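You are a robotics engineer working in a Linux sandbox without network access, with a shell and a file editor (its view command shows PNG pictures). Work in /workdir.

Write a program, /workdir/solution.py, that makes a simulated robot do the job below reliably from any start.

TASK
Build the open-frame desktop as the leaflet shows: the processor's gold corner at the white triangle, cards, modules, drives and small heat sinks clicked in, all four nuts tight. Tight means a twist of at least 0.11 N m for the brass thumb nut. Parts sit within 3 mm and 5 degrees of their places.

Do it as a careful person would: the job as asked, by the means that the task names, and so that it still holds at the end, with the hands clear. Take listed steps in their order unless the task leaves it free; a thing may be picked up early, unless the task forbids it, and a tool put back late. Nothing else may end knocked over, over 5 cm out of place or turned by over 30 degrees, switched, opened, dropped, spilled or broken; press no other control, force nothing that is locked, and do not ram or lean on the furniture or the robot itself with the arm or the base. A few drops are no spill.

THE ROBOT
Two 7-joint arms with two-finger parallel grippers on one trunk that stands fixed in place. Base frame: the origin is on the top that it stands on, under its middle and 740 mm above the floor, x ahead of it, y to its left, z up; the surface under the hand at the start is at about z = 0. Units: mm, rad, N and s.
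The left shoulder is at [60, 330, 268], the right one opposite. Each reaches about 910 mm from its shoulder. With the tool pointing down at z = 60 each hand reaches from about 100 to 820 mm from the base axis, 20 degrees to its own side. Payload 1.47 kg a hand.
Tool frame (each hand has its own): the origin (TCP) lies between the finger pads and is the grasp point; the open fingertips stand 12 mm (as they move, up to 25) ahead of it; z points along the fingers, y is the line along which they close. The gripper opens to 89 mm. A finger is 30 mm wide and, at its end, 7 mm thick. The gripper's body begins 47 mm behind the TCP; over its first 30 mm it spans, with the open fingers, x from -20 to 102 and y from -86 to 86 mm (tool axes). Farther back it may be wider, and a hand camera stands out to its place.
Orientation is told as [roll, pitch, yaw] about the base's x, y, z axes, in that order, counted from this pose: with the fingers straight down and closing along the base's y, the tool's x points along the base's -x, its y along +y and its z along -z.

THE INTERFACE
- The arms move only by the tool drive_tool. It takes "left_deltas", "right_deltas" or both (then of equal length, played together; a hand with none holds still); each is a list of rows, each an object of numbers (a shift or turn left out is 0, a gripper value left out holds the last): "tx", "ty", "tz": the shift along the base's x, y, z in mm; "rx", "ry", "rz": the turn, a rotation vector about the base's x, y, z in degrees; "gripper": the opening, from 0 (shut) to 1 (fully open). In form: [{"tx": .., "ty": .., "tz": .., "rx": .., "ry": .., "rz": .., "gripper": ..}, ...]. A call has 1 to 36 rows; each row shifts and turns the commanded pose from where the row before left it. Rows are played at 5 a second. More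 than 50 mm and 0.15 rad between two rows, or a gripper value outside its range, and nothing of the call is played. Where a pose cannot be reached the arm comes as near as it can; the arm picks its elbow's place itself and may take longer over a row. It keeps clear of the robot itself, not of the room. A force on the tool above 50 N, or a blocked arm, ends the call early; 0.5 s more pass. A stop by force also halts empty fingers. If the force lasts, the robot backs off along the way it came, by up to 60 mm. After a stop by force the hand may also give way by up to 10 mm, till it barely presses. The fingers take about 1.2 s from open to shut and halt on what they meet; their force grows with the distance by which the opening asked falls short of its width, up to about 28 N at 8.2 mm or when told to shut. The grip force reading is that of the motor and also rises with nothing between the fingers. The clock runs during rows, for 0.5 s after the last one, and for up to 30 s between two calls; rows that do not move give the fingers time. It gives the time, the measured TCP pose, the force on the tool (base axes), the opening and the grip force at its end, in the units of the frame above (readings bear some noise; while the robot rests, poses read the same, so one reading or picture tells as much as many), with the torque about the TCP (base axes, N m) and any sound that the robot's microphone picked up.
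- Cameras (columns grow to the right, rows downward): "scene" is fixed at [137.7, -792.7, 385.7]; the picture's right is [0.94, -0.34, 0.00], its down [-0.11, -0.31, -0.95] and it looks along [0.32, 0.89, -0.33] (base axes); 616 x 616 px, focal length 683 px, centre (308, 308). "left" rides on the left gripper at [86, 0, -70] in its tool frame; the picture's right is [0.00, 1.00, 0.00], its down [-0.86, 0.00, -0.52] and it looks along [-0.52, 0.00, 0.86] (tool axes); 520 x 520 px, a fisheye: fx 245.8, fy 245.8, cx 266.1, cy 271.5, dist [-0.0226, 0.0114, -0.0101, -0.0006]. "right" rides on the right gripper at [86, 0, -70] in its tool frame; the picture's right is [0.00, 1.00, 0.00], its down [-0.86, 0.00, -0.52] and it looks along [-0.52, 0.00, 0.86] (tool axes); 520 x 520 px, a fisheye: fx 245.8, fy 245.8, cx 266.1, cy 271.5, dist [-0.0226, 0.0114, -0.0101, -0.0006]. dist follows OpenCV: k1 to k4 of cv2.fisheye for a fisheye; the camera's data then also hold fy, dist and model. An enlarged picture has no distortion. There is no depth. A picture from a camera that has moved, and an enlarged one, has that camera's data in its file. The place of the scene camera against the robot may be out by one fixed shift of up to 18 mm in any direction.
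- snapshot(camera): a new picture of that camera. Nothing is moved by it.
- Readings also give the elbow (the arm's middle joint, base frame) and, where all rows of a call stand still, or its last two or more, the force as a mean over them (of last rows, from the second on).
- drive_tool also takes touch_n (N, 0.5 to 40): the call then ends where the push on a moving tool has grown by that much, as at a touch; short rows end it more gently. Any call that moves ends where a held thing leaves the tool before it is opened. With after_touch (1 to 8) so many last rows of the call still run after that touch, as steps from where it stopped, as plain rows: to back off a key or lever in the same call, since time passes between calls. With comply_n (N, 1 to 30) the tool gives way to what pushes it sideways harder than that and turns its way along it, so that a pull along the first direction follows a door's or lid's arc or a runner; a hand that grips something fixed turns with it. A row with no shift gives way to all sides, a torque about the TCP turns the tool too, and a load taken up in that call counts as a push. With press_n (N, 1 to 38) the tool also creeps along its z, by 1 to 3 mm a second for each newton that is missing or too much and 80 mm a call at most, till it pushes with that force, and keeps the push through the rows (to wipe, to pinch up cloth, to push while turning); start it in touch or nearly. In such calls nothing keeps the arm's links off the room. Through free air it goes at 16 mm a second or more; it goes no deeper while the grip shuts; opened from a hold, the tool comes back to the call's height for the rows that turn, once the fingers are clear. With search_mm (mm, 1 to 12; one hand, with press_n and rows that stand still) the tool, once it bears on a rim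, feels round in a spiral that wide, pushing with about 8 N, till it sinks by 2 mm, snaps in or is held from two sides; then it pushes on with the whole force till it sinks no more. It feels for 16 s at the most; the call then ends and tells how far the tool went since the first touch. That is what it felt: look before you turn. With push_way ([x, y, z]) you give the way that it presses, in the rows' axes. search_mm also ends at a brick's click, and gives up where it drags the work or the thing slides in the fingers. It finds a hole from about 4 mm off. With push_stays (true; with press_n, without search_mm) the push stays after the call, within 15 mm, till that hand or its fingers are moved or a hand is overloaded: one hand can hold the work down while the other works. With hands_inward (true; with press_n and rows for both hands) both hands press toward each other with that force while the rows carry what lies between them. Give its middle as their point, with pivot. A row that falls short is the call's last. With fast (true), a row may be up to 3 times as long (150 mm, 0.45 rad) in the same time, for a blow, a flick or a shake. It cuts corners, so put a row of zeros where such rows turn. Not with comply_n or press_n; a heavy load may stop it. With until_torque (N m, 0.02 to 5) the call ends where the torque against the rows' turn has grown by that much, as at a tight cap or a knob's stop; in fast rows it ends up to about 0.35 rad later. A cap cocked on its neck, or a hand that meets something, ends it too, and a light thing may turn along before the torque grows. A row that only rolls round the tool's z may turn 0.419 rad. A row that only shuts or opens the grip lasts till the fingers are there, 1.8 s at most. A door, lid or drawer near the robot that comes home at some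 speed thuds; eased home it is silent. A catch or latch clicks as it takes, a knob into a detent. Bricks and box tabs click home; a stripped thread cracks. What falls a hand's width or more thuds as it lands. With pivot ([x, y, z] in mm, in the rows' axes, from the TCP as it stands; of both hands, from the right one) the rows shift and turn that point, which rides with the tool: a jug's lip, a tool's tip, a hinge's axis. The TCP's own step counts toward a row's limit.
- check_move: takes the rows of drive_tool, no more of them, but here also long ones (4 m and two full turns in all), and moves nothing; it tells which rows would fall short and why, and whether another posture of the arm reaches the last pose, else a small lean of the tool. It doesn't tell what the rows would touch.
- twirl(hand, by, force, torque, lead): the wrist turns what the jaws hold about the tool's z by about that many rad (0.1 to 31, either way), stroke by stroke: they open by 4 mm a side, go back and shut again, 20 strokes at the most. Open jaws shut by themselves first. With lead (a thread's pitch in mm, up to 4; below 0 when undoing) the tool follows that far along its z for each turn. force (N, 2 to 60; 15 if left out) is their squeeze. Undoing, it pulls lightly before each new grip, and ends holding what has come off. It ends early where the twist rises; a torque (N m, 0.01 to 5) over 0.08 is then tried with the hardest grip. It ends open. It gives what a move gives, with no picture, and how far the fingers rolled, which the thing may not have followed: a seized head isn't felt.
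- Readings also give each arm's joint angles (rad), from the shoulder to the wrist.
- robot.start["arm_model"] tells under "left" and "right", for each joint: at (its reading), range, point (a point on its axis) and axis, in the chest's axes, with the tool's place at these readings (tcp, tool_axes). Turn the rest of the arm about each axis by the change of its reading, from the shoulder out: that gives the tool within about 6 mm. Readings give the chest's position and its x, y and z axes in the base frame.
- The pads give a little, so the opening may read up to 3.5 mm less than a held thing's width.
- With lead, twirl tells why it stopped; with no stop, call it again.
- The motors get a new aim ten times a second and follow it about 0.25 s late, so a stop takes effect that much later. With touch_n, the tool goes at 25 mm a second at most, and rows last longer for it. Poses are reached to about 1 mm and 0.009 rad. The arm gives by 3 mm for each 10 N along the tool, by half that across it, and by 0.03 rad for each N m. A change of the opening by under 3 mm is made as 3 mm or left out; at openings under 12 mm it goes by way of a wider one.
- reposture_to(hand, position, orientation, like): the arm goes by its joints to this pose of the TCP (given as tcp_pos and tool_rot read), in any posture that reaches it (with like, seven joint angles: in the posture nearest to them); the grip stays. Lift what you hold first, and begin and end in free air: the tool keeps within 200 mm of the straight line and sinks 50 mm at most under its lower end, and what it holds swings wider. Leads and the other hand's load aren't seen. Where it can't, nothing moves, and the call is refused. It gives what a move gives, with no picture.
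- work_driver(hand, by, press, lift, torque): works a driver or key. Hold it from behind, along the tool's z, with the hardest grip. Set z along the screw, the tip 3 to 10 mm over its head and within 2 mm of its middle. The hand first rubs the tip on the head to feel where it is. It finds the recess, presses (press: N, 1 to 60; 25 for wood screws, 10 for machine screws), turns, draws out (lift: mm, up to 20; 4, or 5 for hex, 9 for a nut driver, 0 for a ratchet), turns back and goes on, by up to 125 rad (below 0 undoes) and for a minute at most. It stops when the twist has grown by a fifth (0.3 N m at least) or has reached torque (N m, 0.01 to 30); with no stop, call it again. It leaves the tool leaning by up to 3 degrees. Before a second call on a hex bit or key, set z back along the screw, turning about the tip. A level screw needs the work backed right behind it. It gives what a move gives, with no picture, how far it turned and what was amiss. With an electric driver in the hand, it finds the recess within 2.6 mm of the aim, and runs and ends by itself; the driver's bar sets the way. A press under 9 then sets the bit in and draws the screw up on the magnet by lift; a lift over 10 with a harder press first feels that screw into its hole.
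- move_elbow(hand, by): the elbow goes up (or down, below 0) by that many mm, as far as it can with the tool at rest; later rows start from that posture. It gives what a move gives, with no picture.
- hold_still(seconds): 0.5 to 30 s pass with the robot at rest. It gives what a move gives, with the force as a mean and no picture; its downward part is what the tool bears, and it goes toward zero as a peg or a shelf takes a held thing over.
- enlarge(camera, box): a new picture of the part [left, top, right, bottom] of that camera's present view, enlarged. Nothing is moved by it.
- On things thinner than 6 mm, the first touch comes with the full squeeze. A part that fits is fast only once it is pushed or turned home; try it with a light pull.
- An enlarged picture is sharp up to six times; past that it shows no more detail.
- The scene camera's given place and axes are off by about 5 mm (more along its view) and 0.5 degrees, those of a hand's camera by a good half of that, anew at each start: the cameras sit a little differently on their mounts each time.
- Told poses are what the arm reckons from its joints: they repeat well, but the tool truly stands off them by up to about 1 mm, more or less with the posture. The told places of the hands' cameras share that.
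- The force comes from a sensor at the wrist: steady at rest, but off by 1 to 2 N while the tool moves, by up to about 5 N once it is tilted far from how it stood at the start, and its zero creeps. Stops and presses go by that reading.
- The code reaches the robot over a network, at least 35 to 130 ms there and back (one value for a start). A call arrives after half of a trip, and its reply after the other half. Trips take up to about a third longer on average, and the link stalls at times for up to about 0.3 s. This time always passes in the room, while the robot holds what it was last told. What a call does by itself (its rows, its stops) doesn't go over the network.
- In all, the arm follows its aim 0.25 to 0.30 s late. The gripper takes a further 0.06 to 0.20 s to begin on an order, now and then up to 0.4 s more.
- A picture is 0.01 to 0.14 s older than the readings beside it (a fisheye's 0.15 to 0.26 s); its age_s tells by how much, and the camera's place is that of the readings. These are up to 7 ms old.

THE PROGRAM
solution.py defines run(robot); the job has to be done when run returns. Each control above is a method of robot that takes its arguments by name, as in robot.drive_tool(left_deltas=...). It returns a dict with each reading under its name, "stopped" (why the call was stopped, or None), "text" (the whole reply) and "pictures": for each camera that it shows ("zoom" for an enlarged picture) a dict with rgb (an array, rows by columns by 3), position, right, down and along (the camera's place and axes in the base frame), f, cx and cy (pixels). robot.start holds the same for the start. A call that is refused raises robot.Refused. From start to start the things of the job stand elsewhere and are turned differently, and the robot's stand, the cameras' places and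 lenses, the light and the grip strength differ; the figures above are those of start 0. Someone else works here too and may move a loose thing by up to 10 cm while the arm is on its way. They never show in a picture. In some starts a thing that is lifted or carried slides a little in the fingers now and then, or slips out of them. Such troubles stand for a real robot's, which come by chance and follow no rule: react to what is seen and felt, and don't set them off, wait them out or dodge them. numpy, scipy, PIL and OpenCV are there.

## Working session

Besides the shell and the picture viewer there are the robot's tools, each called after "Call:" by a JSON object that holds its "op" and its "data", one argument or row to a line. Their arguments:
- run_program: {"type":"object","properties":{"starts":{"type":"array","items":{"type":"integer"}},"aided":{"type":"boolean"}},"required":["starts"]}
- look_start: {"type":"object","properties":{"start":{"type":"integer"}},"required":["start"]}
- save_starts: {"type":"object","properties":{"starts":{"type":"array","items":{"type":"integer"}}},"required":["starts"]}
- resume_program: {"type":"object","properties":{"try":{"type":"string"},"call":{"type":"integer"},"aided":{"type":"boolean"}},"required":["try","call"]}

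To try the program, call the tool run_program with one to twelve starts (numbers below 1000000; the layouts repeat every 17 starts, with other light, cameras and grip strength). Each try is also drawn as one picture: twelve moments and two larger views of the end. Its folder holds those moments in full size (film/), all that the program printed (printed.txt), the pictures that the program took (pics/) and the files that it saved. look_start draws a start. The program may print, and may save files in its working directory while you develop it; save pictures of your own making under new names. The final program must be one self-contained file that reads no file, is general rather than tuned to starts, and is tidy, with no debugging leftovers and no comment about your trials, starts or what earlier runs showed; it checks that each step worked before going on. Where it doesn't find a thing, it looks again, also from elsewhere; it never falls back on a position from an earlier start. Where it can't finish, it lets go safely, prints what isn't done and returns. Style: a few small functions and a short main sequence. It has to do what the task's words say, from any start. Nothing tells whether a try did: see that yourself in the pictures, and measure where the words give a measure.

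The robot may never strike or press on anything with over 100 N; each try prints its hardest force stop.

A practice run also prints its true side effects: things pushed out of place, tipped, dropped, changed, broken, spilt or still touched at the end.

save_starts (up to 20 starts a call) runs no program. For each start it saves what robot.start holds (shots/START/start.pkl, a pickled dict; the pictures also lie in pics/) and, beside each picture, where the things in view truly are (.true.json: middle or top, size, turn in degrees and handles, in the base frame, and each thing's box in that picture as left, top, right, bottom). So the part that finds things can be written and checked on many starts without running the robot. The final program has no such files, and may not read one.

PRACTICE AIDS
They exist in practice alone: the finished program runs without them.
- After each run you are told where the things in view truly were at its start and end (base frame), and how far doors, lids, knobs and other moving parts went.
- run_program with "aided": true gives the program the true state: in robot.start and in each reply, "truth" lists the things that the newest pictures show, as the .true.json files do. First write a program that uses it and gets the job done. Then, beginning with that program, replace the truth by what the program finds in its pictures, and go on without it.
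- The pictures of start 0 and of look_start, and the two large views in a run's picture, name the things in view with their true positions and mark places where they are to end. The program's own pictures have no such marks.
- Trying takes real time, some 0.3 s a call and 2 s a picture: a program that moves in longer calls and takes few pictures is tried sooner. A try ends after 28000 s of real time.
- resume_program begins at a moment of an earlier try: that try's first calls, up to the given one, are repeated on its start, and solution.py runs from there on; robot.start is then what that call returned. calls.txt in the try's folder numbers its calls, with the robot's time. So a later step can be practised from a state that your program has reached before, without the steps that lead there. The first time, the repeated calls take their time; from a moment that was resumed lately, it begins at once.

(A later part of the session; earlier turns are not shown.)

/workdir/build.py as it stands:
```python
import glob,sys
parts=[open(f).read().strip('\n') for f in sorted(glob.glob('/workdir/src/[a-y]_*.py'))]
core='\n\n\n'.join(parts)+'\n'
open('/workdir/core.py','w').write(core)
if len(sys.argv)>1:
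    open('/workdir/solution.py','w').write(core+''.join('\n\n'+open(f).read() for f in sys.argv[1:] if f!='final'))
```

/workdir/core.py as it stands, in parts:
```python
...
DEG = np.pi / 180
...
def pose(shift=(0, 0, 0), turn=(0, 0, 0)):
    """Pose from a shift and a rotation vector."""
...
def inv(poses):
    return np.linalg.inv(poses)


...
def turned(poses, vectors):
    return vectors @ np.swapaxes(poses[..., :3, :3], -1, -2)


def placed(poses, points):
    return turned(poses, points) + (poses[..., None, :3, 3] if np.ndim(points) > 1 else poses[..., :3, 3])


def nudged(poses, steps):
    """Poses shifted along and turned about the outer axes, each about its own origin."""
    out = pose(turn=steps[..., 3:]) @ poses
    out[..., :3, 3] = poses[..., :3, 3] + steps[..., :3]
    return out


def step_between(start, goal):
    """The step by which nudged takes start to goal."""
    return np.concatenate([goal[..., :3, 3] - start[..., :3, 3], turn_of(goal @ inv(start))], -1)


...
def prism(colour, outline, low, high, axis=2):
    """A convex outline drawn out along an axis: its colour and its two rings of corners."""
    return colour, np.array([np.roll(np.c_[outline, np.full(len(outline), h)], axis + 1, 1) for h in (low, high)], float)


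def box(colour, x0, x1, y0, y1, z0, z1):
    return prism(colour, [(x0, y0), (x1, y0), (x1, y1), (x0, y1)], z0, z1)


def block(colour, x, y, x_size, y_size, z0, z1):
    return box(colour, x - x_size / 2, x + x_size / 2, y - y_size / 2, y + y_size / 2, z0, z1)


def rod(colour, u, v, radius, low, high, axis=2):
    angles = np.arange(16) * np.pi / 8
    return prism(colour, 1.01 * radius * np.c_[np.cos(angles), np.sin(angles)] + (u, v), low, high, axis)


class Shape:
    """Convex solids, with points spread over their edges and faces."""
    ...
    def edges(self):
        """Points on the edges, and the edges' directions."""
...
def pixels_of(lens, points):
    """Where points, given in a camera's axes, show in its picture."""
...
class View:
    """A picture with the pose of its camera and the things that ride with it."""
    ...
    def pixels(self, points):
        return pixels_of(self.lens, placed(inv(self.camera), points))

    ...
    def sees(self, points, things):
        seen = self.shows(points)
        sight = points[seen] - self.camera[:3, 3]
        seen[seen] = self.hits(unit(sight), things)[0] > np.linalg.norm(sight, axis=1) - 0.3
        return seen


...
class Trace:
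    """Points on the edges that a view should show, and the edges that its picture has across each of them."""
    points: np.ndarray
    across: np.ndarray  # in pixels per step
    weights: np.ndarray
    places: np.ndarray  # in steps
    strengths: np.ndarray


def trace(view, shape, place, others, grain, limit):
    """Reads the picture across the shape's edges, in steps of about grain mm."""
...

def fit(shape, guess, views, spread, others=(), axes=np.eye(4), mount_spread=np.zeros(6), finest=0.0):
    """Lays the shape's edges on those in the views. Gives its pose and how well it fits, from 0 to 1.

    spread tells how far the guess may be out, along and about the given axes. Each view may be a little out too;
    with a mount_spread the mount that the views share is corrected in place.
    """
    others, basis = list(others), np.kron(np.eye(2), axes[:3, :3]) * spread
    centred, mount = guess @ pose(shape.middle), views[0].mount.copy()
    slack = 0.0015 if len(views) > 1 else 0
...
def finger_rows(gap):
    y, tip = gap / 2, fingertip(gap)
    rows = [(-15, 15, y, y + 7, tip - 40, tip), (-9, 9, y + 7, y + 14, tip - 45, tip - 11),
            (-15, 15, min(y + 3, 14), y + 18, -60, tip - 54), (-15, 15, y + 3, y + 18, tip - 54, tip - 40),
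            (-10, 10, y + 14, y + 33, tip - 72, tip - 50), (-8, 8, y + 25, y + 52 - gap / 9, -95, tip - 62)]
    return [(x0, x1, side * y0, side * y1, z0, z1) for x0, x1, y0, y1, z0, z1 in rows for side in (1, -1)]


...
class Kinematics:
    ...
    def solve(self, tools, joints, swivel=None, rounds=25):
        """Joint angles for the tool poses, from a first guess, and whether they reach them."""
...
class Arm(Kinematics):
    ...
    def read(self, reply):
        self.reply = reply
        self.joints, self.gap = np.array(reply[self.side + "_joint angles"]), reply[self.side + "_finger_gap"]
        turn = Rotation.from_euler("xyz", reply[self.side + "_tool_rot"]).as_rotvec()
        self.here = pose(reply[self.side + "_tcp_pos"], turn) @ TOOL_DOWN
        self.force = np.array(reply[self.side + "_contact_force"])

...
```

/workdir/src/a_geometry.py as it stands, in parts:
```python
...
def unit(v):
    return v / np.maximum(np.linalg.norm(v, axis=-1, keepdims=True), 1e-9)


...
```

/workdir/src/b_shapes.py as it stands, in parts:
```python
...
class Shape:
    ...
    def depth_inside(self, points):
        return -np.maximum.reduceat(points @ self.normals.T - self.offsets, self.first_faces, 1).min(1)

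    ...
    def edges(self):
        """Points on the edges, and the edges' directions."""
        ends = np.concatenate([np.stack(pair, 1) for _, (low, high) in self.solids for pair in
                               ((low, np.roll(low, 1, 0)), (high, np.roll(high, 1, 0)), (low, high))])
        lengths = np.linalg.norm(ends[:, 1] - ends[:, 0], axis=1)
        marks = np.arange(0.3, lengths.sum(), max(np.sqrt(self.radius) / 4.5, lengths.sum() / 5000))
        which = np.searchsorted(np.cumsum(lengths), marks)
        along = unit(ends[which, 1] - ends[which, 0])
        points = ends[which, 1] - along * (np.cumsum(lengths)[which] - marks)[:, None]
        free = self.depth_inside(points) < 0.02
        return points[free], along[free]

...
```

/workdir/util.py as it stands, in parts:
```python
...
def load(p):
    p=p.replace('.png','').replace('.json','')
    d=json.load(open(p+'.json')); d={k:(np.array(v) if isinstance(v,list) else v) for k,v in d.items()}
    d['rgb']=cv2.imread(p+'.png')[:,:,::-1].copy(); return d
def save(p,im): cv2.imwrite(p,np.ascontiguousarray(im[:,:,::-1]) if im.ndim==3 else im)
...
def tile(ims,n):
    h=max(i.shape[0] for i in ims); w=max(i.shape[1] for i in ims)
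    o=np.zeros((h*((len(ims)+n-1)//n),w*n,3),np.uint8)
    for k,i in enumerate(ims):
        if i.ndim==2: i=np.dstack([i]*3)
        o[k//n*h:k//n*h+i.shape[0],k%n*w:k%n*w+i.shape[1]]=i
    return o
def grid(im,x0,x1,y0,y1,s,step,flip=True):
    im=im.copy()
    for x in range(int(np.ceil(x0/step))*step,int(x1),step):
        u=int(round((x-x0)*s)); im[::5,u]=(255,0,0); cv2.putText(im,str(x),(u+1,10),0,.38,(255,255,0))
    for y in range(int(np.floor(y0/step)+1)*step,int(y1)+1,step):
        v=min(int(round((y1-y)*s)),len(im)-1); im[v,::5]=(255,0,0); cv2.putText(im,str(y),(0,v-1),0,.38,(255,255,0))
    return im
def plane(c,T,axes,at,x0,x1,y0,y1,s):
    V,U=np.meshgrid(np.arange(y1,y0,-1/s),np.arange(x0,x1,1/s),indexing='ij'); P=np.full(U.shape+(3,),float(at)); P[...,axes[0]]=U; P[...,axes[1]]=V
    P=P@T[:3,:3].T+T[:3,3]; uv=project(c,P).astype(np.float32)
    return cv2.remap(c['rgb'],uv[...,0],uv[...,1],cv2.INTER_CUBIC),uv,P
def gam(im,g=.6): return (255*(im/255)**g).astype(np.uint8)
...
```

View /workdir/v/a.png

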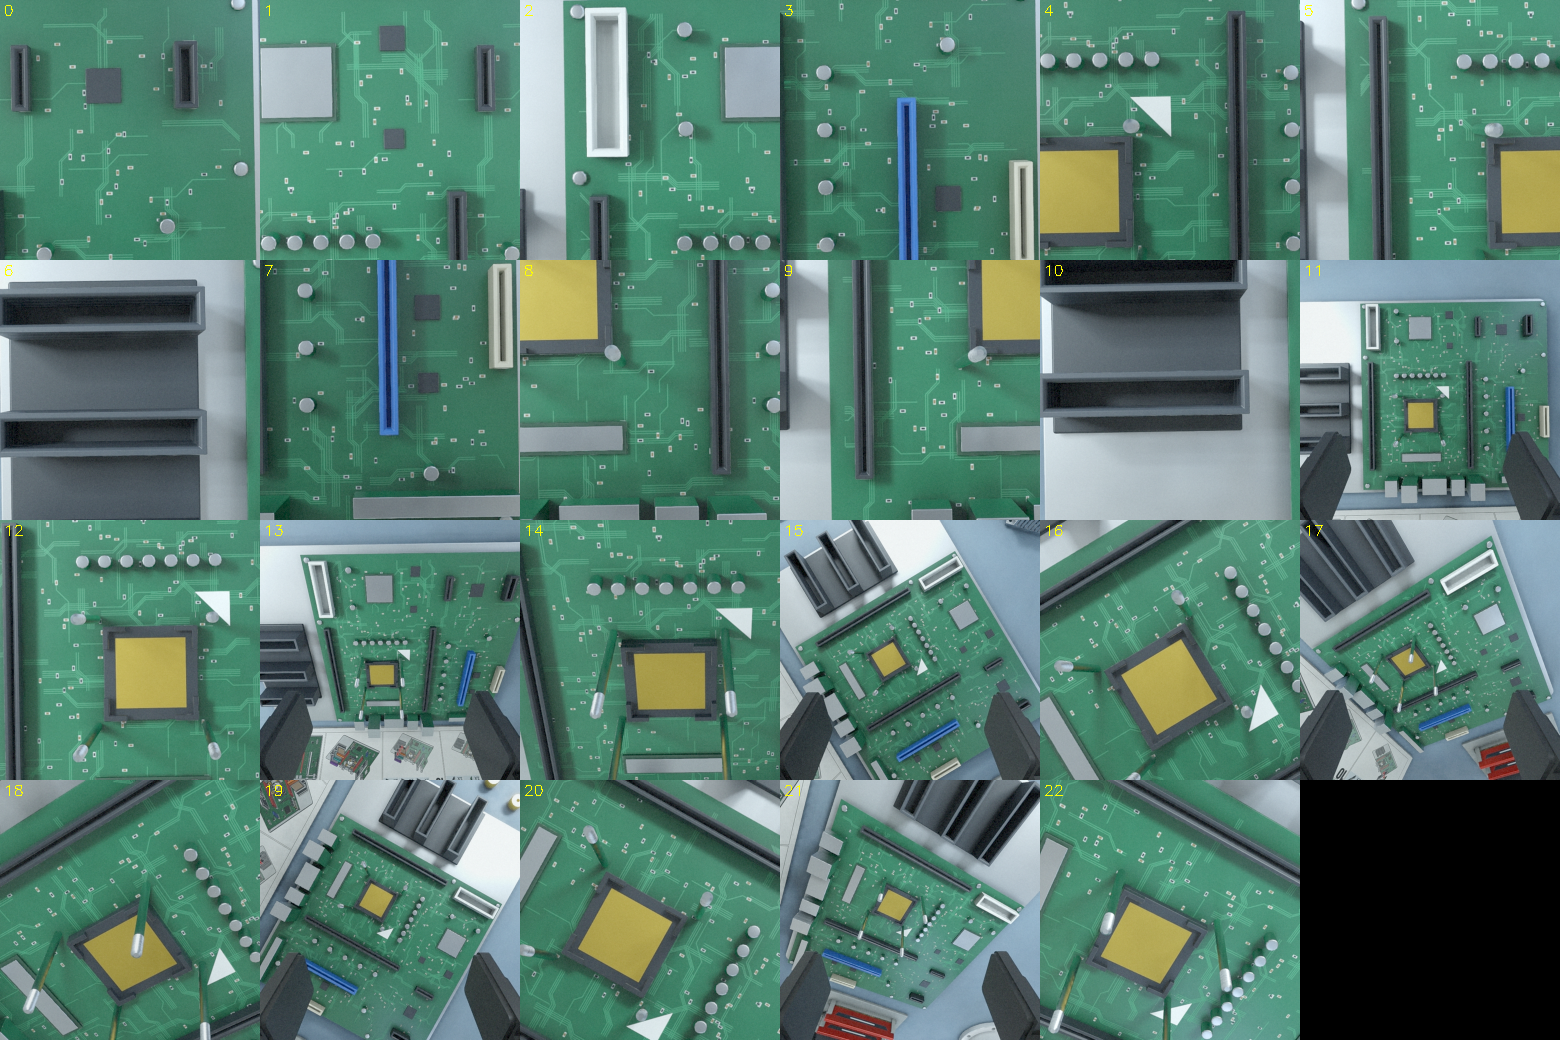

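```bash
cd /workdir; cat > dev.py <<'E'
"""dev helpers: parametrised models (P(..) marks in models.txt), overlay, joint refinement"""
import re,pickle,copy,numpy as np,cv2,scipy.sparse as sp,scipy.sparse.linalg as spl
import core as C
from core import pose,inv,placed,turned,nudged,unit,DEG,X,Y,Z,View,Shape,step_between
from util import *
SRC='/workdir/models.txt'
PAT=re.compile(r'P\((-?[\d.]+)\)')
def section(name):
    t=open(SRC).read(); m=re.search(r'#<'+name+r'\n(.*?)#>\n',t,re.S); return t,m
def solids(name,vals=None):
    t,m=section(name); s=m.group(1)
    v0=[float(x) for x in PAT.findall(s)]; it=iter(v0 if vals is None else vals)
    g=dict(vars(C)); exec(PAT.sub(lambda k:'(%r)'%float(next(it)),s),g); return g[name],np.array(v0)
def shape(name): return Shape(solids(name)[0])
def store(name,vals):
    t,m=section(name); it=iter(vals); s=PAT.sub(lambda k:'P(%g)'%(round(next(it),2)+0),m.group(1))
    open(SRC,'w').write(t[:m.start(1)]+s+t[m.end(1):])
def ends_of(sol): return np.concatenate([np.stack(p,1) for _,(l,h) in sol for p in ((l,np.roll(l,1,0)),(h,np.roll(h,1,0)),(l,h))])
def overlay(v,things,k=1,g=.7,col=(255,0,255)):
    im=cv2.resize(gam(v.rgb,g),None,fx=k,fy=k,interpolation=cv2.INTER_CUBIC)
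    for s,T in things:
        p=placed(T,s.edges[0]); p=p[v.sees(p,things)]
        for u in v.pixels(p): 
            u=np.rint((u+.5)*k-.5).astype(int); im[u[1],u[0]]=col
    return im
def hand(rec,gap=88.8): return (Shape([C.box('black',*r[:6]) for r in C.finger_rows(gap)[:4]]),rec[3])
def data(s): return pickle.load(open(f'/workdir/data/s{s}.pkl','rb'))
def refine(name,groups,rounds=(1,.5,.3,.2,.15),psig=1.5,slip=(.3,.001),limit=1500,verbose=True,write=True):
    """groups: dicts with pose, views, spread (6), optional others, mount_spread; poses/mounts are updated in place"""
    sol,v0=solids(name); v=v0.copy(); n=len(v)
    for g in groups: g['state']=np.zeros(12+6*len(g['views'])); g['p0']=g['pose'].copy(); g['m0']=g['views'][0].mount.copy(); g['t0']=[w.told.copy() for w in g['views']]
    sl=np.repeat(slip,3)
    for grain in rounds:
        sol,_=solids(name,v); S=Shape(sol); E=ends_of(sol); dE=np.array([(ends_of(solids(name,v+.01*np.eye(n)[i])[0])-E)*100 for i in range(n)]).reshape(n,-1,2,3)
        blocks=[]
        for g in groups:
            R=[];TR=[]; ms=g.get('mount_spread',np.zeros(6))
            for k,w in enumerate(g['views']):
                t=C.trace(w,S,g['pose'],g.get('others',[]),grain,limit)
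                if t is None: continue
                q=placed(inv(g['pose']),t.points); d=E[:,1]-E[:,0]; L=(d*d).sum(1)+1e-9
                f=((q@d.T-(E[:,0]*d).sum(1))/L).clip(0,1); dist=(q*q).sum(1)[:,None]-2*q@E[:,0].T+(E[:,0]**2).sum(1)-2*f*(q@d.T-(E[:,0]*d).sum(1))+f*f*L
                e=dist.argmin(1); f=f[np.arange(len(q)),e]
                local=placed(inv(w.camera),t.points)
                s=np.stack([C.pixels_of(w.lens,local+.01*a)-C.pixels_of(w.lens,local) for a in np.eye(3)],1); s=100*(s*t.across[:,None]).sum(2)
                o=turned(w.camera,s); oc=-np.c_[s,np.cross(local,s)]
                r=np.zeros((len(q),n+len(g['state'])))
                r[:,:n]=np.einsum('nij,ij->in',dE[:,e,0]*(1-f)[:,None]+dE[:,e,1]*f[:,None],o@g['pose'][:3,:3])*psig
                r[:,n:n+6]=np.c_[o,np.cross(t.points-g['pose'][:3,3],o)]*g['spread']; r[:,n+6:n+12]=oc*ms; r[:,n+12+6*k:n+18+6*k]=oc*sl
                R.append(r.astype(np.float32)); TR.append(t)
            if R: blocks.append((g,np.vstack(R),*(np.concatenate([getattr(t,k) for t in TR]) for k in('weights','places','strengths')),np.zeros(len(g['state']))))
        dv=np.zeros(n)
        for width in (4,3,2,1.5,1.2,1,1,1):
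            A=np.eye(n); b=-(v-v0)/psig; keep=[]; sup=[]
            for g,R,W,Pl,St,ch in blocks:
                pull=St*np.exp(-((Pl-(R@np.r_[dv,ch])[:,None])/width)**2/2); ps=pull.sum(1); tr=W*ps/(ps+.25)*.3; aim=(pull*Pl).sum(1)/(ps+1e-9)
                H=(R.T*tr)@R; r=R.T@(tr*aim); Hi=np.linalg.inv(H[n:,n:]+np.eye(len(ch))); rg=r[n:]-g['state']
                A+=H[:n,:n]-H[:n,n:]@Hi@H[n:,:n]; b+=r[:n]-H[:n,n:]@Hi@rg; keep.append((Hi,rg,H[n:,:n])); sup.append(W@np.minimum(1,1.6*ps)/W.sum())
            dv=np.linalg.solve(A,b)
            for (g,R,W,Pl,St,ch),(Hi,rg,Hc) in zip(blocks,keep): ch[:]=Hi@(rg-Hc@dv)
        v=v+dv*psig
        for g,R,W,Pl,St,ch in blocks:
            g['state']+=ch; s=g['state']; g['pose']=nudged(g['p0'],s[:6]*g['spread'])
            if 'mount_spread' in g: g['views'][0].mount[:]=g['m0']@nudged(np.eye(4),s[6:12]*g['mount_spread'])
            for w,t0,x in zip(g['views'],g['t0'],s[12:].reshape(-1,6)): w.told=t0@nudged(np.eye(4),x*sl)
        if verbose: print(name,'grain',grain,'support %.2f'%np.mean(sup),'max change %.2f'%np.abs(dv*psig).max())
    if write: store(name,v)
    return v,np.sqrt(np.diag(np.linalg.inv(A)))*psig
E
cat > models.txt <<'E'
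#<FRAME
BOARD = P(20)
SOCKET = np.array([P(-3.3), P(24.4)])
SLOTS = {"memory 1": ("black", P(-67.1), P(25.6), P(7), P(139), P(29)), "memory 2": ("black", P(60.4), P(25.6), P(7), P(139), P(29)),
         "graphics": ("blue", P(-118.4), P(35.2), P(7), P(90), P(30)), "network": ("white", P(-164), P(34.7), P(7.5), P(39), P(30)),
         "power": ("white", P(56.6), P(-89.5), P(16.5), P(59), P(31)), "flash": ("black", P(-78.5), P(-88.5), P(7), P(26), P(27)),
         "coin": ("black", P(-143.4), P(-89), P(9), P(27), P(30)), "chipset": ("grey", P(-4.3), P(-88.8), P(27.5), P(27.5), P(23)),
         "regulator": ("grey", P(-3.3), P(80), P(50), P(10), P(23))}
BAY_X, BAY_Y, BAY_PITCH, BAY_TOP = P(130), P(15.5), P(44), P(34)
FRAME = ([box("white", P(-175), P(175), P(-130), P(130), 0, P(6)), box("green", P(-170), P(73.5), P(-122.7), P(121.7), BOARD - 2, BOARD),
          block("black", *SOCKET, P(43), P(43), BOARD, BOARD + P(4)), block("gold", *SOCKET, P(31), P(31), BOARD, BOARD + P(4.2)),
          prism("white", [(P(-40), P(3)), (P(-40), P(-12.5)), (P(-24), P(-12.5))], BOARD, BOARD + 0.2),
          box("black", P(93), P(167), P(-44), P(75), 6, P(14)), box("grey", P(-170), P(-103), P(104), P(113), BOARD, P(36))]
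         + [block(colour, x, y, x_size, y_size, BOARD, top) for colour, x, y, x_size, y_size, top in SLOTS.values()]
         + [block("black", BAY_X, BAY_Y + k * BAY_PITCH, P(76), P(18), 14, BAY_TOP) for k in (-1, 0, 1)]
         + [box("metal", x0, x1, P(103), y1, BOARD, top) for x0, x1, y1, top in
            ((P(-82), P(-64), P(124), P(50)), (P(-58), P(-42), P(124), P(36)), (P(-36), P(-4), P(124), P(34)),
             (P(3), P(21), P(124), P(50)), (P(27), P(43), P(124), P(36)))]
         + [block("black", x, y, size, size, BOARD, BOARD + P(1.5)) for x, y, size in
            ((P(-134.4), P(59.9), P(9)), (P(-134.4), P(29.7), P(10)), (P(-110.7), P(-85.6), P(14)), (P(-42.8), P(-65.4), P(8)), (P(-42.3), P(-105.7), P(10)))]
         + [rod("metal", P(-33) + P(10) * k, P(-27.2), P(2.9), BOARD, P(28)) for k in range(7)]
         + [rod("metal", P(-85.6), P(-21) + P(22) * k, P(2.9), BOARD, P(28)) for k in range(5)]
         + [rod("metal", x, y, P(2.9), BOARD, P(28)) for x, y in ((P(-135), P(96.6)), (P(-135), P(-31.2)), (P(25.2), P(-70.5)), (P(25.2), P(-109.7)))]
         + [rod("metal", *(SOCKET + (x, y)), 2, BOARD, 79.5) for x in (-25, 25) for y in (-25, 25)])
#>
E
cat > t.py <<'E'
from dev import *
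import time
S=shape('FRAME'); D=data(0); t=[t for t in D['truth'].values() if t['name']=='computer frame'][0]
F=pose([*t['centre'][:2],0],t['yaw']*DEG*Z); m=np.eye(4)
V=[View(r[1],m,riders=[hand(r)]) for r in D['cal'] if r[0]=='left']
t0=time.time(); T,q=C.fit(S,F,V,[2,2,.2,.001,.001,.01],mount_spread=np.array([3,3,3,.005,.005,.005])); print(time.time()-t0,q,step_between(F,T).round(3),step_between(np.eye(4),m).round(4),len(S.edges[0]))
save('v/a.png',tile([overlay(v,[(S,T)],1.5) for v in V],2))
E
python3 t.py
```

```text
0.3871481418609619 0.2375095935118563 [ 0.23  -0.179  0.015 -0.     0.    -0.002] [ 9.3250e-01  6.1860e-01  3.7094e+00 -2.4000e-03  2.8000e-03  5.0000e-04] 4996
```

View /workdir/v/a.png

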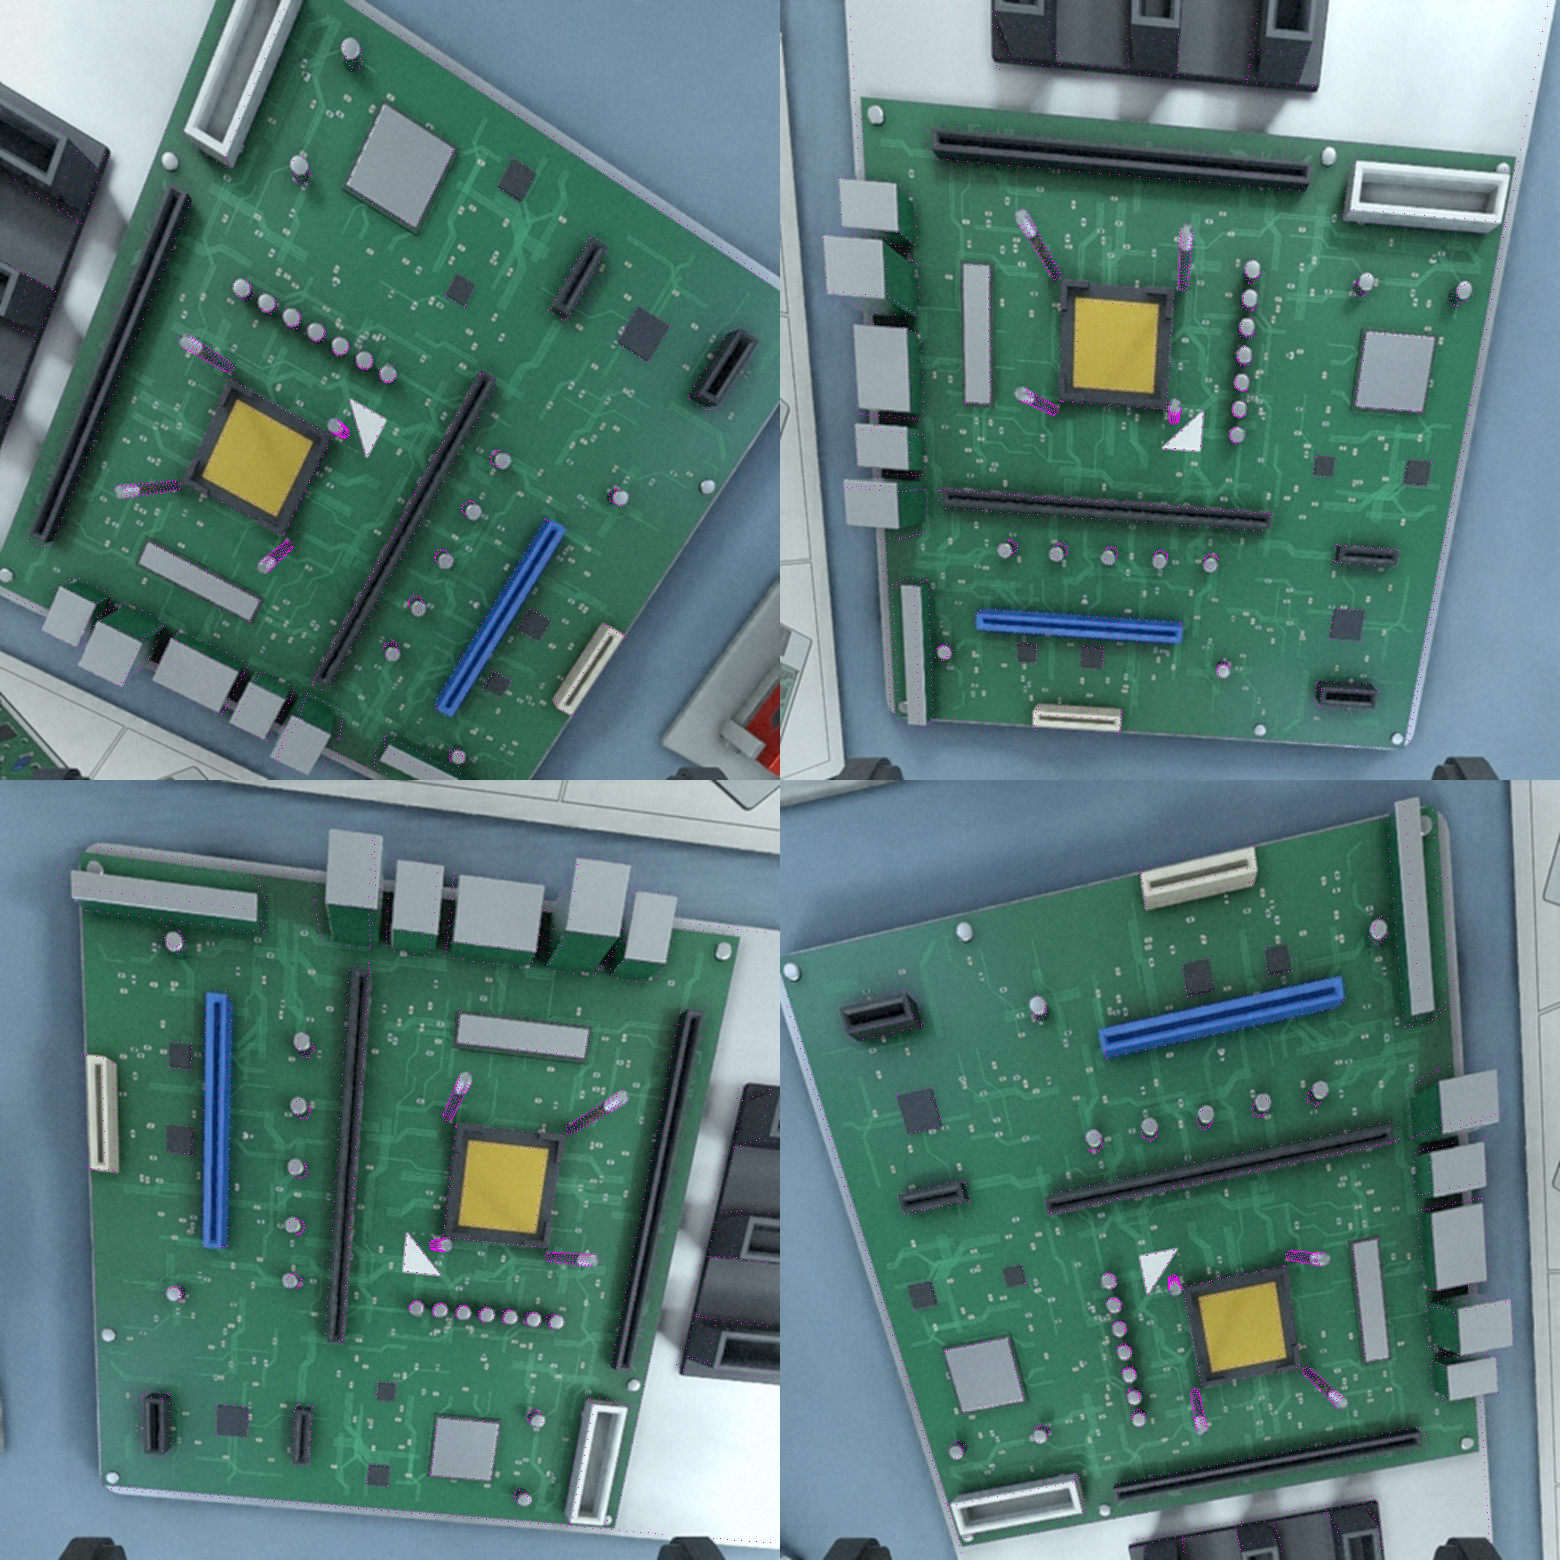

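```bash
cd /workdir; python3 - <<'E'
import re
s=open('src/b_shapes.py').read()
a=s.index('        ends = np.concatenate([np.stack(pair, 1)'); b=s.index('        free = self.depth_inside(points) < 0.02')
s=s[:a]+'''        ends = np.concatenate([np.stack(pair, 1) for _, (low, high) in self.solids for pair in
                               ((low, np.roll(low, 1, 0)), (high, np.roll(high, 1, 0)), (low, high))])
        shares = np.concatenate([np.repeat((1, 1, 4 / max(4, len(low))), len(low)) for _, (low, _) in self.solids])
        lengths = np.linalg.norm(ends[:, 1] - ends[:, 0], axis=1) * shares
        marks = np.arange(0.3, lengths.sum(), max(np.sqrt(self.radius) / 6, lengths.sum() / 6000))
        which = np.searchsorted(np.cumsum(lengths), marks)
        along = unit(ends[which, 1] - ends[which, 0])
        points = ends[which, 1] - along * ((np.cumsum(lengths)[which] - marks) / shares[which])[:, None]
'''+s[b:]
open('src/b_shapes.py','w').write(s)
s=open('models.txt').read()
s=s.replace('P(124), P(50))','P(124), P(54))').replace('P(124), P(36))','P(124), P(42))').replace('P(124), P(34))','P(124), P(40))').replace('BOARD, P(36))]','BOARD, P(40))]').replace('P(34)\nFRAME','P(40)\nFRAME')
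open('models.txt','w').write(s)
E
python3 build.py; cat > t1.py <<'E'
from dev import *
import time,sys
S=shape('FRAME'); G=[]; MS=np.array([3,3,3,.005,.005,.005])
for s in range(17):
    D=data(s); t=[t for t in D['truth'].values() if t['name']=='computer frame'][0]
    F=pose([*t['centre'][:2],0],t['yaw']*DEG*Z)
    for side in ('left','right'):
        m=np.eye(4); V=[View(r[1],m,riders=[hand(r)]) for r in D['cal'] if r[0]==side]
        T,q=C.fit(S,F,V,np.array([1,1,.1,.0005,.0005,.007]),mount_spread=MS)
        G.append(dict(pose=T,views=V,spread=np.array([.3,.3,.1,.0005,.0005,.005]),mount_spread=MS,s=s,side=side,F=F,q=q))
pickle.dump(G,open('G.pkl','wb'))
for g in G: g['views'][0].mount[:]=g['views'][0].mount
v,sd=refine('FRAME',G[::3],rounds=(2,1.5,1,.7,.5,.4),psig=3,limit=900)
print(section('FRAME')[1].group(1)); S=shape('FRAME'); g=G[0]
save('v/a.png',tile([overlay(v,[(S,g['pose'])],1.5) for v in g['views'][1:3]],2))
E
time python3 t1.py
```

```text
FRAME grain 2 support 0.74 max change 6.28
FRAME grain 1.5 support 0.76 max change 5.68
FRAME grain 1 support 0.77 max change 9.85
FRAME grain 0.7 support 0.72 max change 7.72
FRAME grain 0.5 support 0.68 max change 3.49
FRAME grain 0.4 support 0.66 max change 2.69
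BOARD = P(24.07)
SOCKET = np.array([P(-3.35), P(24.43)])
SLOTS = {"memory 1": ("black", P(-66.2), P(24.98), P(1.79), P(138.12), P(28.52)), "memory 2": ("black", P(59.98), P(25.13), P(3.26), P(137.01), P(29.7)),
         "graphics": ("blue", P(-119.29), P(34.33), P(5.12), P(89.82), P(32.47)), "network": ("white", P(-161.79), P(34.26), P(7.19), P(39.62), P(33.32)),
         "power": ("white", P(57.35), P(-89.65), P(12.89), P(54.99), P(32)), "flash": ("black", P(-77.32), P(-89.74), P(4.4), P(25.4), P(25.26)),
         "coin": ("black", P(-143.5), P(-89.14), P(5.37), P(23.62), P(30.23)), "chipset": ("grey", P(-4.16), P(-88.85), P(28.15), P(27.81), P(24.36)),
         "regulator": ("grey", P(-3.2), P(79.69), P(50.04), P(9.86), P(24.37))}
BAY_X, BAY_Y, BAY_PITCH, BAY_TOP = P(130.32), P(14.47), P(44.93), P(41.21)
FRAME = ([box("white", P(-174.35), P(175.54), P(-130.49), P(129.48), 0, P(12.38)), box("green", P(-169.29), P(72.91), P(-121.72), P(120.59), BOARD - 2, BOARD),
          block("black", *SOCKET, P(42.73), P(43.07), BOARD, BOARD + P(4.32)), block("gold", *SOCKET, P(32.35), P(32.34), BOARD, BOARD + P(3.11)),
          prism("white", [(P(-40.58), P(4.09)), (P(-40.46), P(-12.69)), (P(-23.74), P(-12.76))], BOARD, BOARD + 0.2),
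          box("black", P(91.31), P(170.41), P(-46.64), P(75.59), 6, P(14.86)), box("grey", P(-171.63), P(-102.63), P(105.98), P(105.99), BOARD, P(44.86))]
         + [block(colour, x, y, x_size, y_size, BOARD, top) for colour, x, y, x_size, y_size, top in SLOTS.values()]
         + [block("black", BAY_X, BAY_Y + k * BAY_PITCH, P(75.84), P(16), 14, BAY_TOP) for k in (-1, 0, 1)]
         + [box("metal", x0, x1, P(102.99), y1, BOARD, top) for x0, x1, y1, top in
            ((P(-78.23), P(-61.28), P(123.01), P(51.3)), (P(-56.31), P(-40.21), P(123.04), P(39.35)), (P(-34.28), P(-4.42), P(123.04), P(35.43)),
             (P(1.53), P(19.45), P(122.94), P(53.45)), (P(26.49), P(41.36), P(122.94), P(39.5)))]
         + [block("black", x, y, size, size, BOARD, BOARD + P(1.5)) for x, y, size in
            ((P(-129.86), P(59.9), P(11.27)), (P(-134.3), P(29.7), P(10.05)), (P(-110.7), P(-85.6), P(14)), (P(-42.8), P(-65.4), P(8)), (P(-42.3), P(-105.7), P(10)))]
         + [rod("metal", P(-33.12) + P(10.19) * k, P(-27.07), P(2.95), BOARD, P(25.92)) for k in range(7)]
         + [rod("metal", P(-87.56), P(-20.97) + P(22.4) * k, P(2.96), BOARD, P(25.81)) for k in range(5)]
         + [rod("metal", x, y, P(2.97), BOARD, P(24.4)) for x, y in ((P(-136.24), P(96.51)), (P(-136.3), P(-31.25)), (P(27.22), P(-72.24)), (P(27.23), P(-111)))]
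         + [rod("metal", *(SOCKET + (x, y)), 2, BOARD, 79.5) for x in (-25, 25) for y in (-25, 25)])

real	0m42.774s
user	1m20.869s
sys	0m0.560s
```

View /workdir/v/a.png

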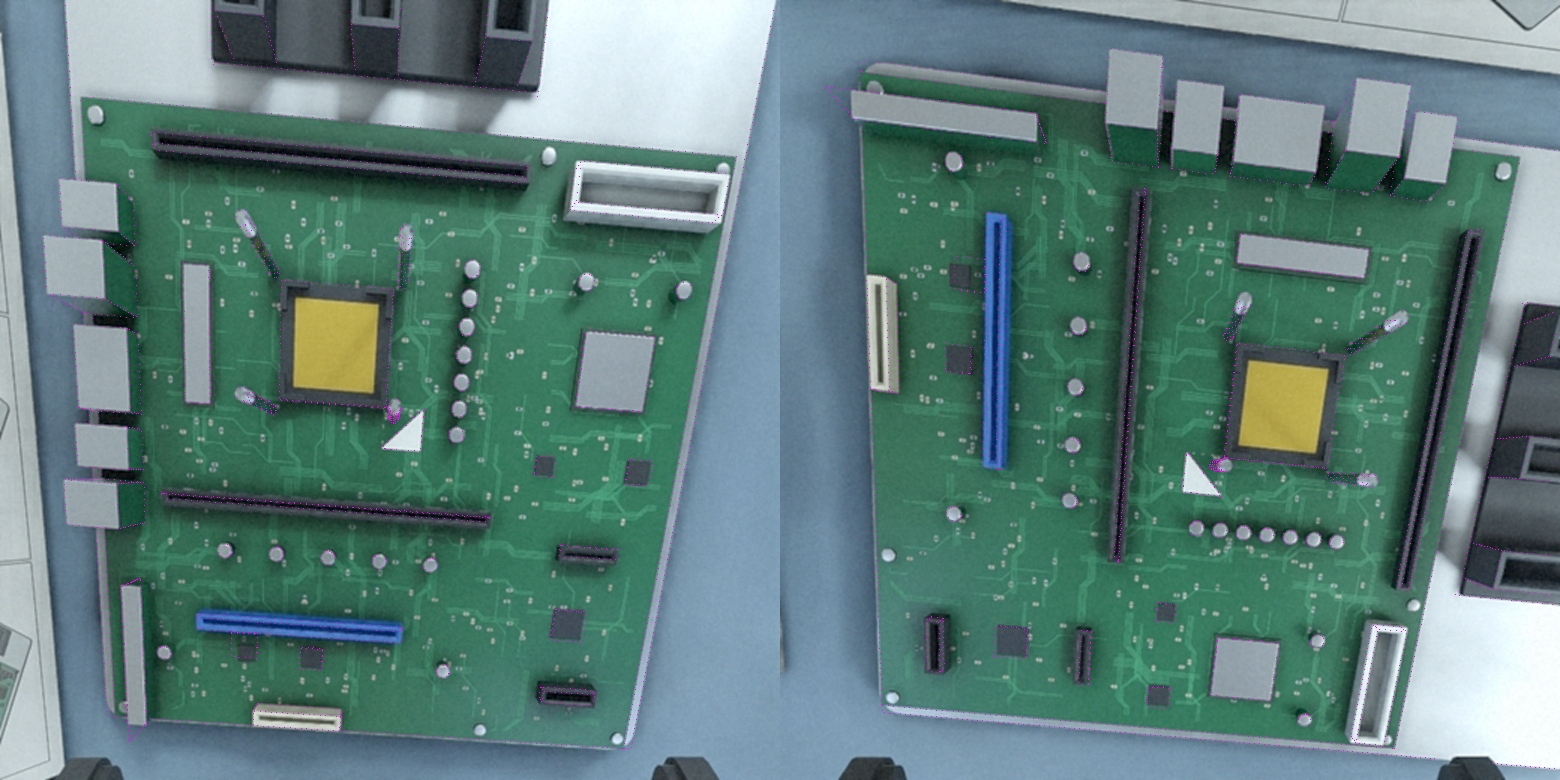

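```bash
cd /workdir; cat > t.py <<'E'
from dev import *
c,z,m=pickle.load(open('ba0.5.pkl','rb'))
F=pose([381,117,0],-89*DEG*Z)
def R(i,zz,x0,x1,y0,y1,s): return grid(gam(plane(c[i],F,(0,1),zz,x0,x1,y0,y1,s)[0],.5),x0,x1,y0,y1,s,5)
ims=[R(0,29,-163,-123,-108,-68,10),R(0,27,-98,-58,-108,-68,10),R(3,30,-138,-98,-20,20,10),R(3,30,-183,-143,5,45,10),
 R(4,29,-87,-47,-55,-15,10),R(2,31,36,76,-90,-50,10),R(4,25,-35,5,-8,32,10),R(6,42,85,125,-50,-10,10),
 gam(c[14]['rgb'][130:530,100:500],.5),gam(c[18]['rgb'][120:520,60:460],.5),R(1,24,-25,15,-108,-68,10),R(8,24,-35,5,60,100,10)]
save('v/a.png',tile(ims,4))
E
python3 t.py
```

```text
(no output)
```

View /workdir/v/a.png

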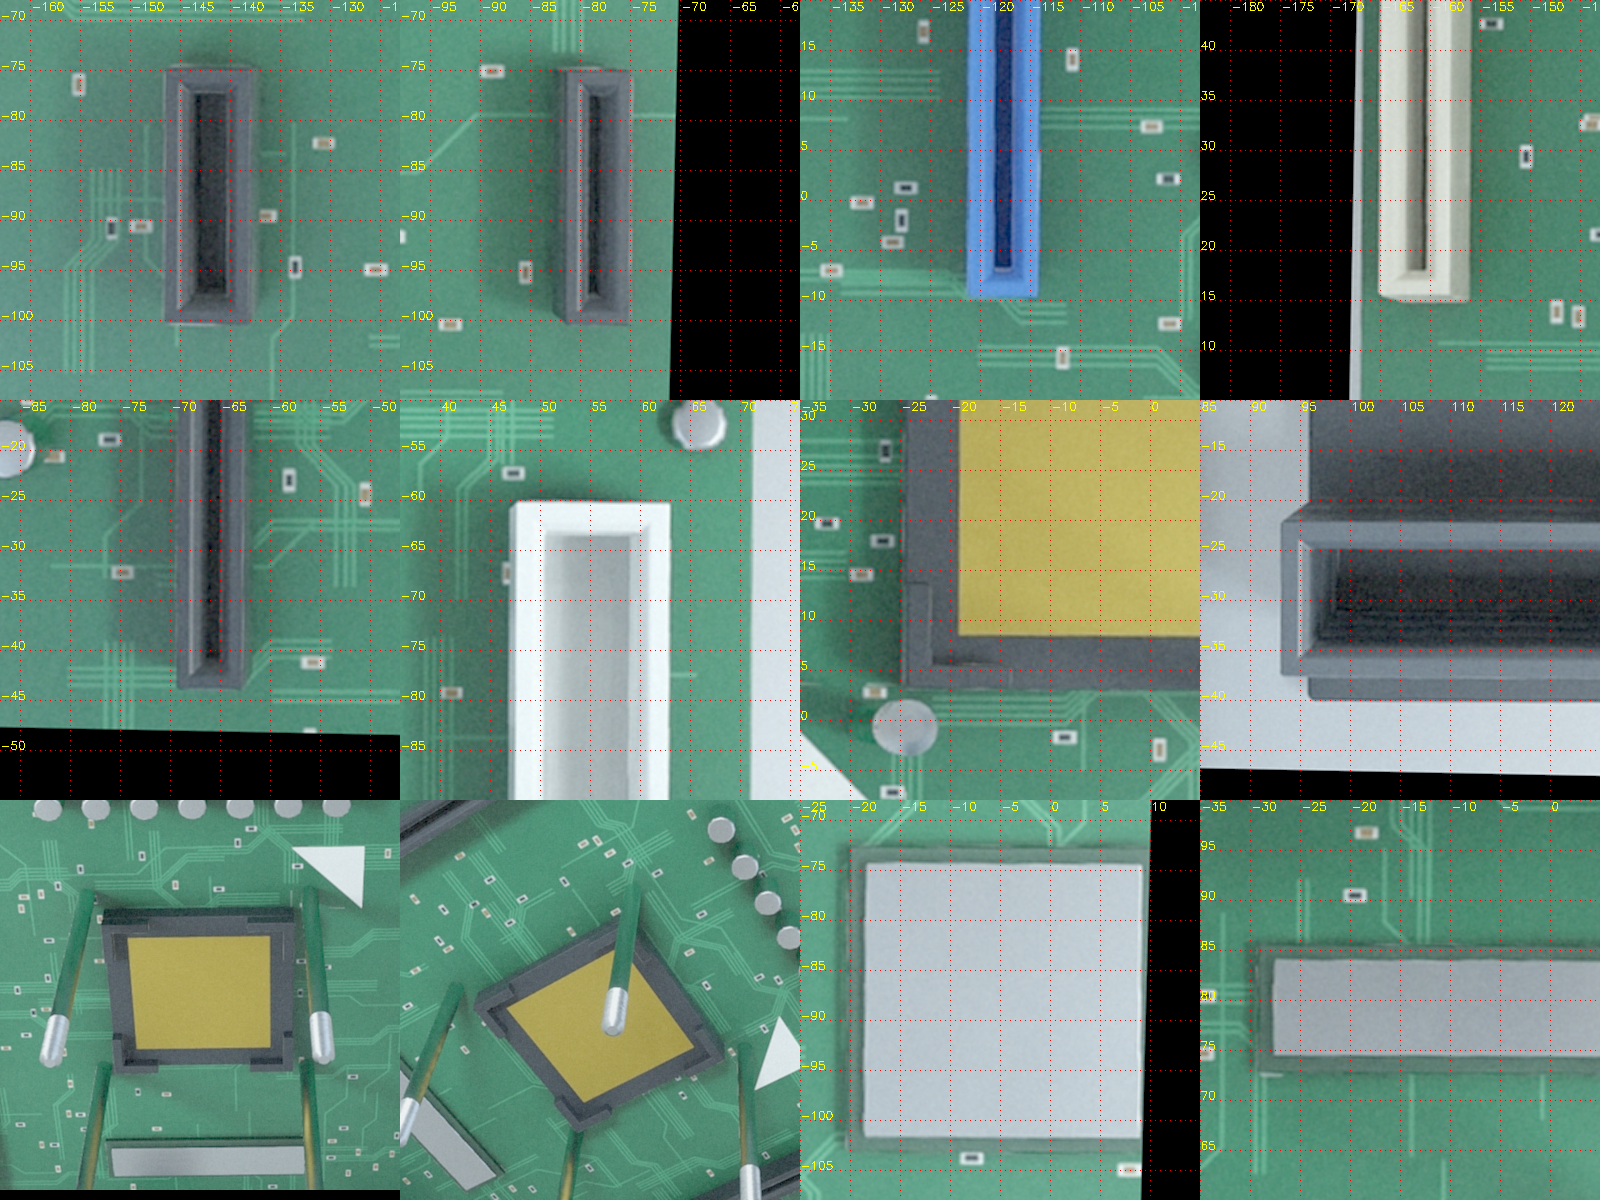

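```bash
cd /workdir; cat > models.txt <<'E'
#<FRAME
BOARD = P(20.5)
SOCKET = np.array([P(-3.3), P(24.6)])
SLOTS = {"memory 1": ("black", P(-66.6), P(25), P(6.8), P(138.5), P(28)), "memory 2": ("black", P(60.4), P(25), P(6.8), P(138.5), P(28)),
         "graphics": ("blue", P(-118.5), P(35), P(7), P(90), P(31)), "network": ("white", P(-162.8), P(35), P(7), P(39), P(31)),
         "power": ("white", P(55.8), P(-89), P(15.5), P(57), P(31)), "flash": ("black", P(-78.6), P(-88.3), P(6.8), P(25.6), P(27)),
         "coin": ("black", P(-143), P(-88.2), P(9), P(25.8), P(30)), "chipset": ("grey", P(-4.4), P(-88.6), P(28), P(28), P(23)),
         "regulator": ("grey", P(-3.3), P(80), P(50), P(10), P(23))}
BAY_X, BAY_Y, BAY_PITCH, BAY_TOP = P(130.3), P(15), P(45), P(40)
FRAME = ([box("white", -175, 175, -130, 130, 0, P(10)), block("green", P(-48.4), P(0), 244, 244, BOARD - 1.6, BOARD),
          block("black", *SOCKET, P(43), P(43), BOARD, BOARD + P(4)), block("gold", *SOCKET, P(32), P(32), BOARD, BOARD + P(4.1)),
          prism("white", [(P(-40.6), P(4)), (P(-40.5), P(-12.7)), (P(-23.8), P(-12.7))], BOARD, BOARD + 0.2),
          box("black", P(91.3), P(170), P(-46.6), P(75.6), 6, P(13)), box("metal", P(-169), P(-104), P(104), P(112), BOARD, P(38))]
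         + [block(colour, x, y, x_size, y_size, BOARD, top) for colour, x, y, x_size, y_size, top in SLOTS.values()]
         + [block("black", BAY_X, BAY_Y + k * BAY_PITCH, P(75.8), P(16), 13, BAY_TOP) for k in (-1, 0, 1)]
         + [box("metal", x0, x1, P(103.8), P(123.8), BOARD, top) for x0, x1, top in
            ((P(-78.7), P(-61.7), P(49.5)), (P(-56.7), P(-40.5), P(37.5)), (P(-34.5), P(-4.4), P(33.5)),
             (P(1.5), P(19.5), P(51.5)), (P(26.6), P(41.6), P(37.5)))]
         + [block("black", x, y, size, size, BOARD, BOARD + P(1.2)) for x, y, size in
            ((P(-134.4), P(59.9), P(9)), (P(-134.4), P(29.7), P(10)), (P(-110.7), P(-85.6), P(14)), (P(-42.8), P(-65.4), P(8)), (P(-42.3), P(-105.7), P(10)))])
#>
E
cat > t1.py <<'E'
from dev import *
import time,sys,glob
S=shape('FRAME'); MS=np.array([3,3,3,.005,.005,.005])
F=pose([381,117,0],-89*DEG*Z); m=pose([1,1,4.6],[-.0019,.0034,.0014])
P5=[load(f) for f in sorted(glob.glob('runs/005_start0/pics/*zoom*.png'))]
D=data(0); V=[View(p,m) for p in P5]+[View(r[1],m,riders=[hand(r)]) for r in D['cal']+D['survey'][:4] if r[0]=='left']
print(len(P5),len(V))
g=dict(pose=F,views=V,spread=np.array([.3,.3,.1,.0005,.0005,.005]),mount_spread=MS)
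v,sd=refine('FRAME',[g],rounds=(.4,.3,.25,.2,.2,.15),psig=1,limit=1200)
print(step_between(F,g['pose']).round(3),step_between(np.eye(4),m).round(4))
print(section('FRAME')[1].group(1).replace('P(','(')); S=shape('FRAME')
save('v/a.png',tile([overlay(V[i],[(S,g['pose'])],1) for i in (0,2,3,6,13,14)],3))
E
time python3 t1.py
```

```text
23 31
FRAME grain 0.4 support 0.62 max change 3.36
FRAME grain 0.3 support 0.62 max change 0.85
FRAME grain 0.25 support 0.61 max change 1.46
FRAME grain 0.2 support 0.61 max change 4.79
FRAME grain 0.2 support 0.61 max change 0.13
FRAME grain 0.15 support 0.59 max change 0.26
[-0.223  0.22   0.033 -0.     0.    -0.003] [ 8.2510e-01  1.1363e+00  3.7412e+00 -1.1000e-03  3.7000e-03  3.0000e-04]
BOARD = (20.74)
SOCKET = np.array([(-2.91), (24.94)])
SLOTS = {"memory 1": ("black", (-66), (24.99), (6.98), (138.51), (27.48)), "memory 2": ("black", (60.63), (25.64), (3.19), (137.61), (27.4)),
         "graphics": ("blue", (-118.15), (34.87), (7.14), (89.68), (30.12)), "network": ("white", (-162.2), (34.89), (7.09), (39.59), (30.16)),
         "power": ("white", (56.14), (-88.27), (15.55), (56.58), (30.8)), "flash": ("black", (-77.42), (-88.23), (5.37), (25.46), (26.97)),
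         "coin": ("black", (-142.13), (-88.25), (8.56), (25.31), (30.44)), "chipset": ("grey", (-3.89), (-88.3), (27.86), (27.52), (23.29)),
         "regulator": ("grey", (-2.89), (80.08), (49.76), (9.59), (22.91))}
BAY_X, BAY_Y, BAY_PITCH, BAY_TOP = (131.18), (14.91), (45.15), (39.11)
FRAME = ([box("white", -175, 175, -130, 130, 0, (10.91)), block("green", (-47.99), (-0.18), 244, 244, BOARD - 1.6, BOARD),
          block("black", *SOCKET, (43), (43.1), BOARD, BOARD + (3.69)), block("gold", *SOCKET, (32.2), (32.19), BOARD, BOARD + (3.97)),
          prism("white", [((-40.1), (4.19)), ((-40.08), (-12.16)), ((-23.73), (-12.14))], BOARD, BOARD + 0.2),
          box("black", (92), (170.64), (-46.43), (76.14), 6, (12.65)), box("metal", (-168.18), (-104.15), (103.01), (111.04), BOARD, (31.99))]
         + [block(colour, x, y, x_size, y_size, BOARD, top) for colour, x, y, x_size, y_size, top in SLOTS.values()]
         + [block("black", BAY_X, BAY_Y + k * BAY_PITCH, (76.48), (15.89), 13, BAY_TOP) for k in (-1, 0, 1)]
         + [box("metal", x0, x1, (104.1), (124.09), BOARD, top) for x0, x1, top in
            (((-78.11), (-61.03), (48.42)), ((-56.01), (-39.95), (36.46)), ((-33.91), (-3.94), (32.52)),
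             ((2.17), (20.11), (50.43)), ((27.19), (42.11), (36.45)))]
         + [block("black", x, y, size, size, BOARD, BOARD + (0.45)) for x, y, size in
            (((-134.33), (59.96), (8.19)), ((-134.44), (29.93), (10)), ((-110.15), (-85.26), (14.14)), ((-42.15), (-65.23), (8.15)), ((-42.23), (-105.26), (10.15)))])

real	0m12.025s
user	0m20.562s
sys	0m0.982s
```

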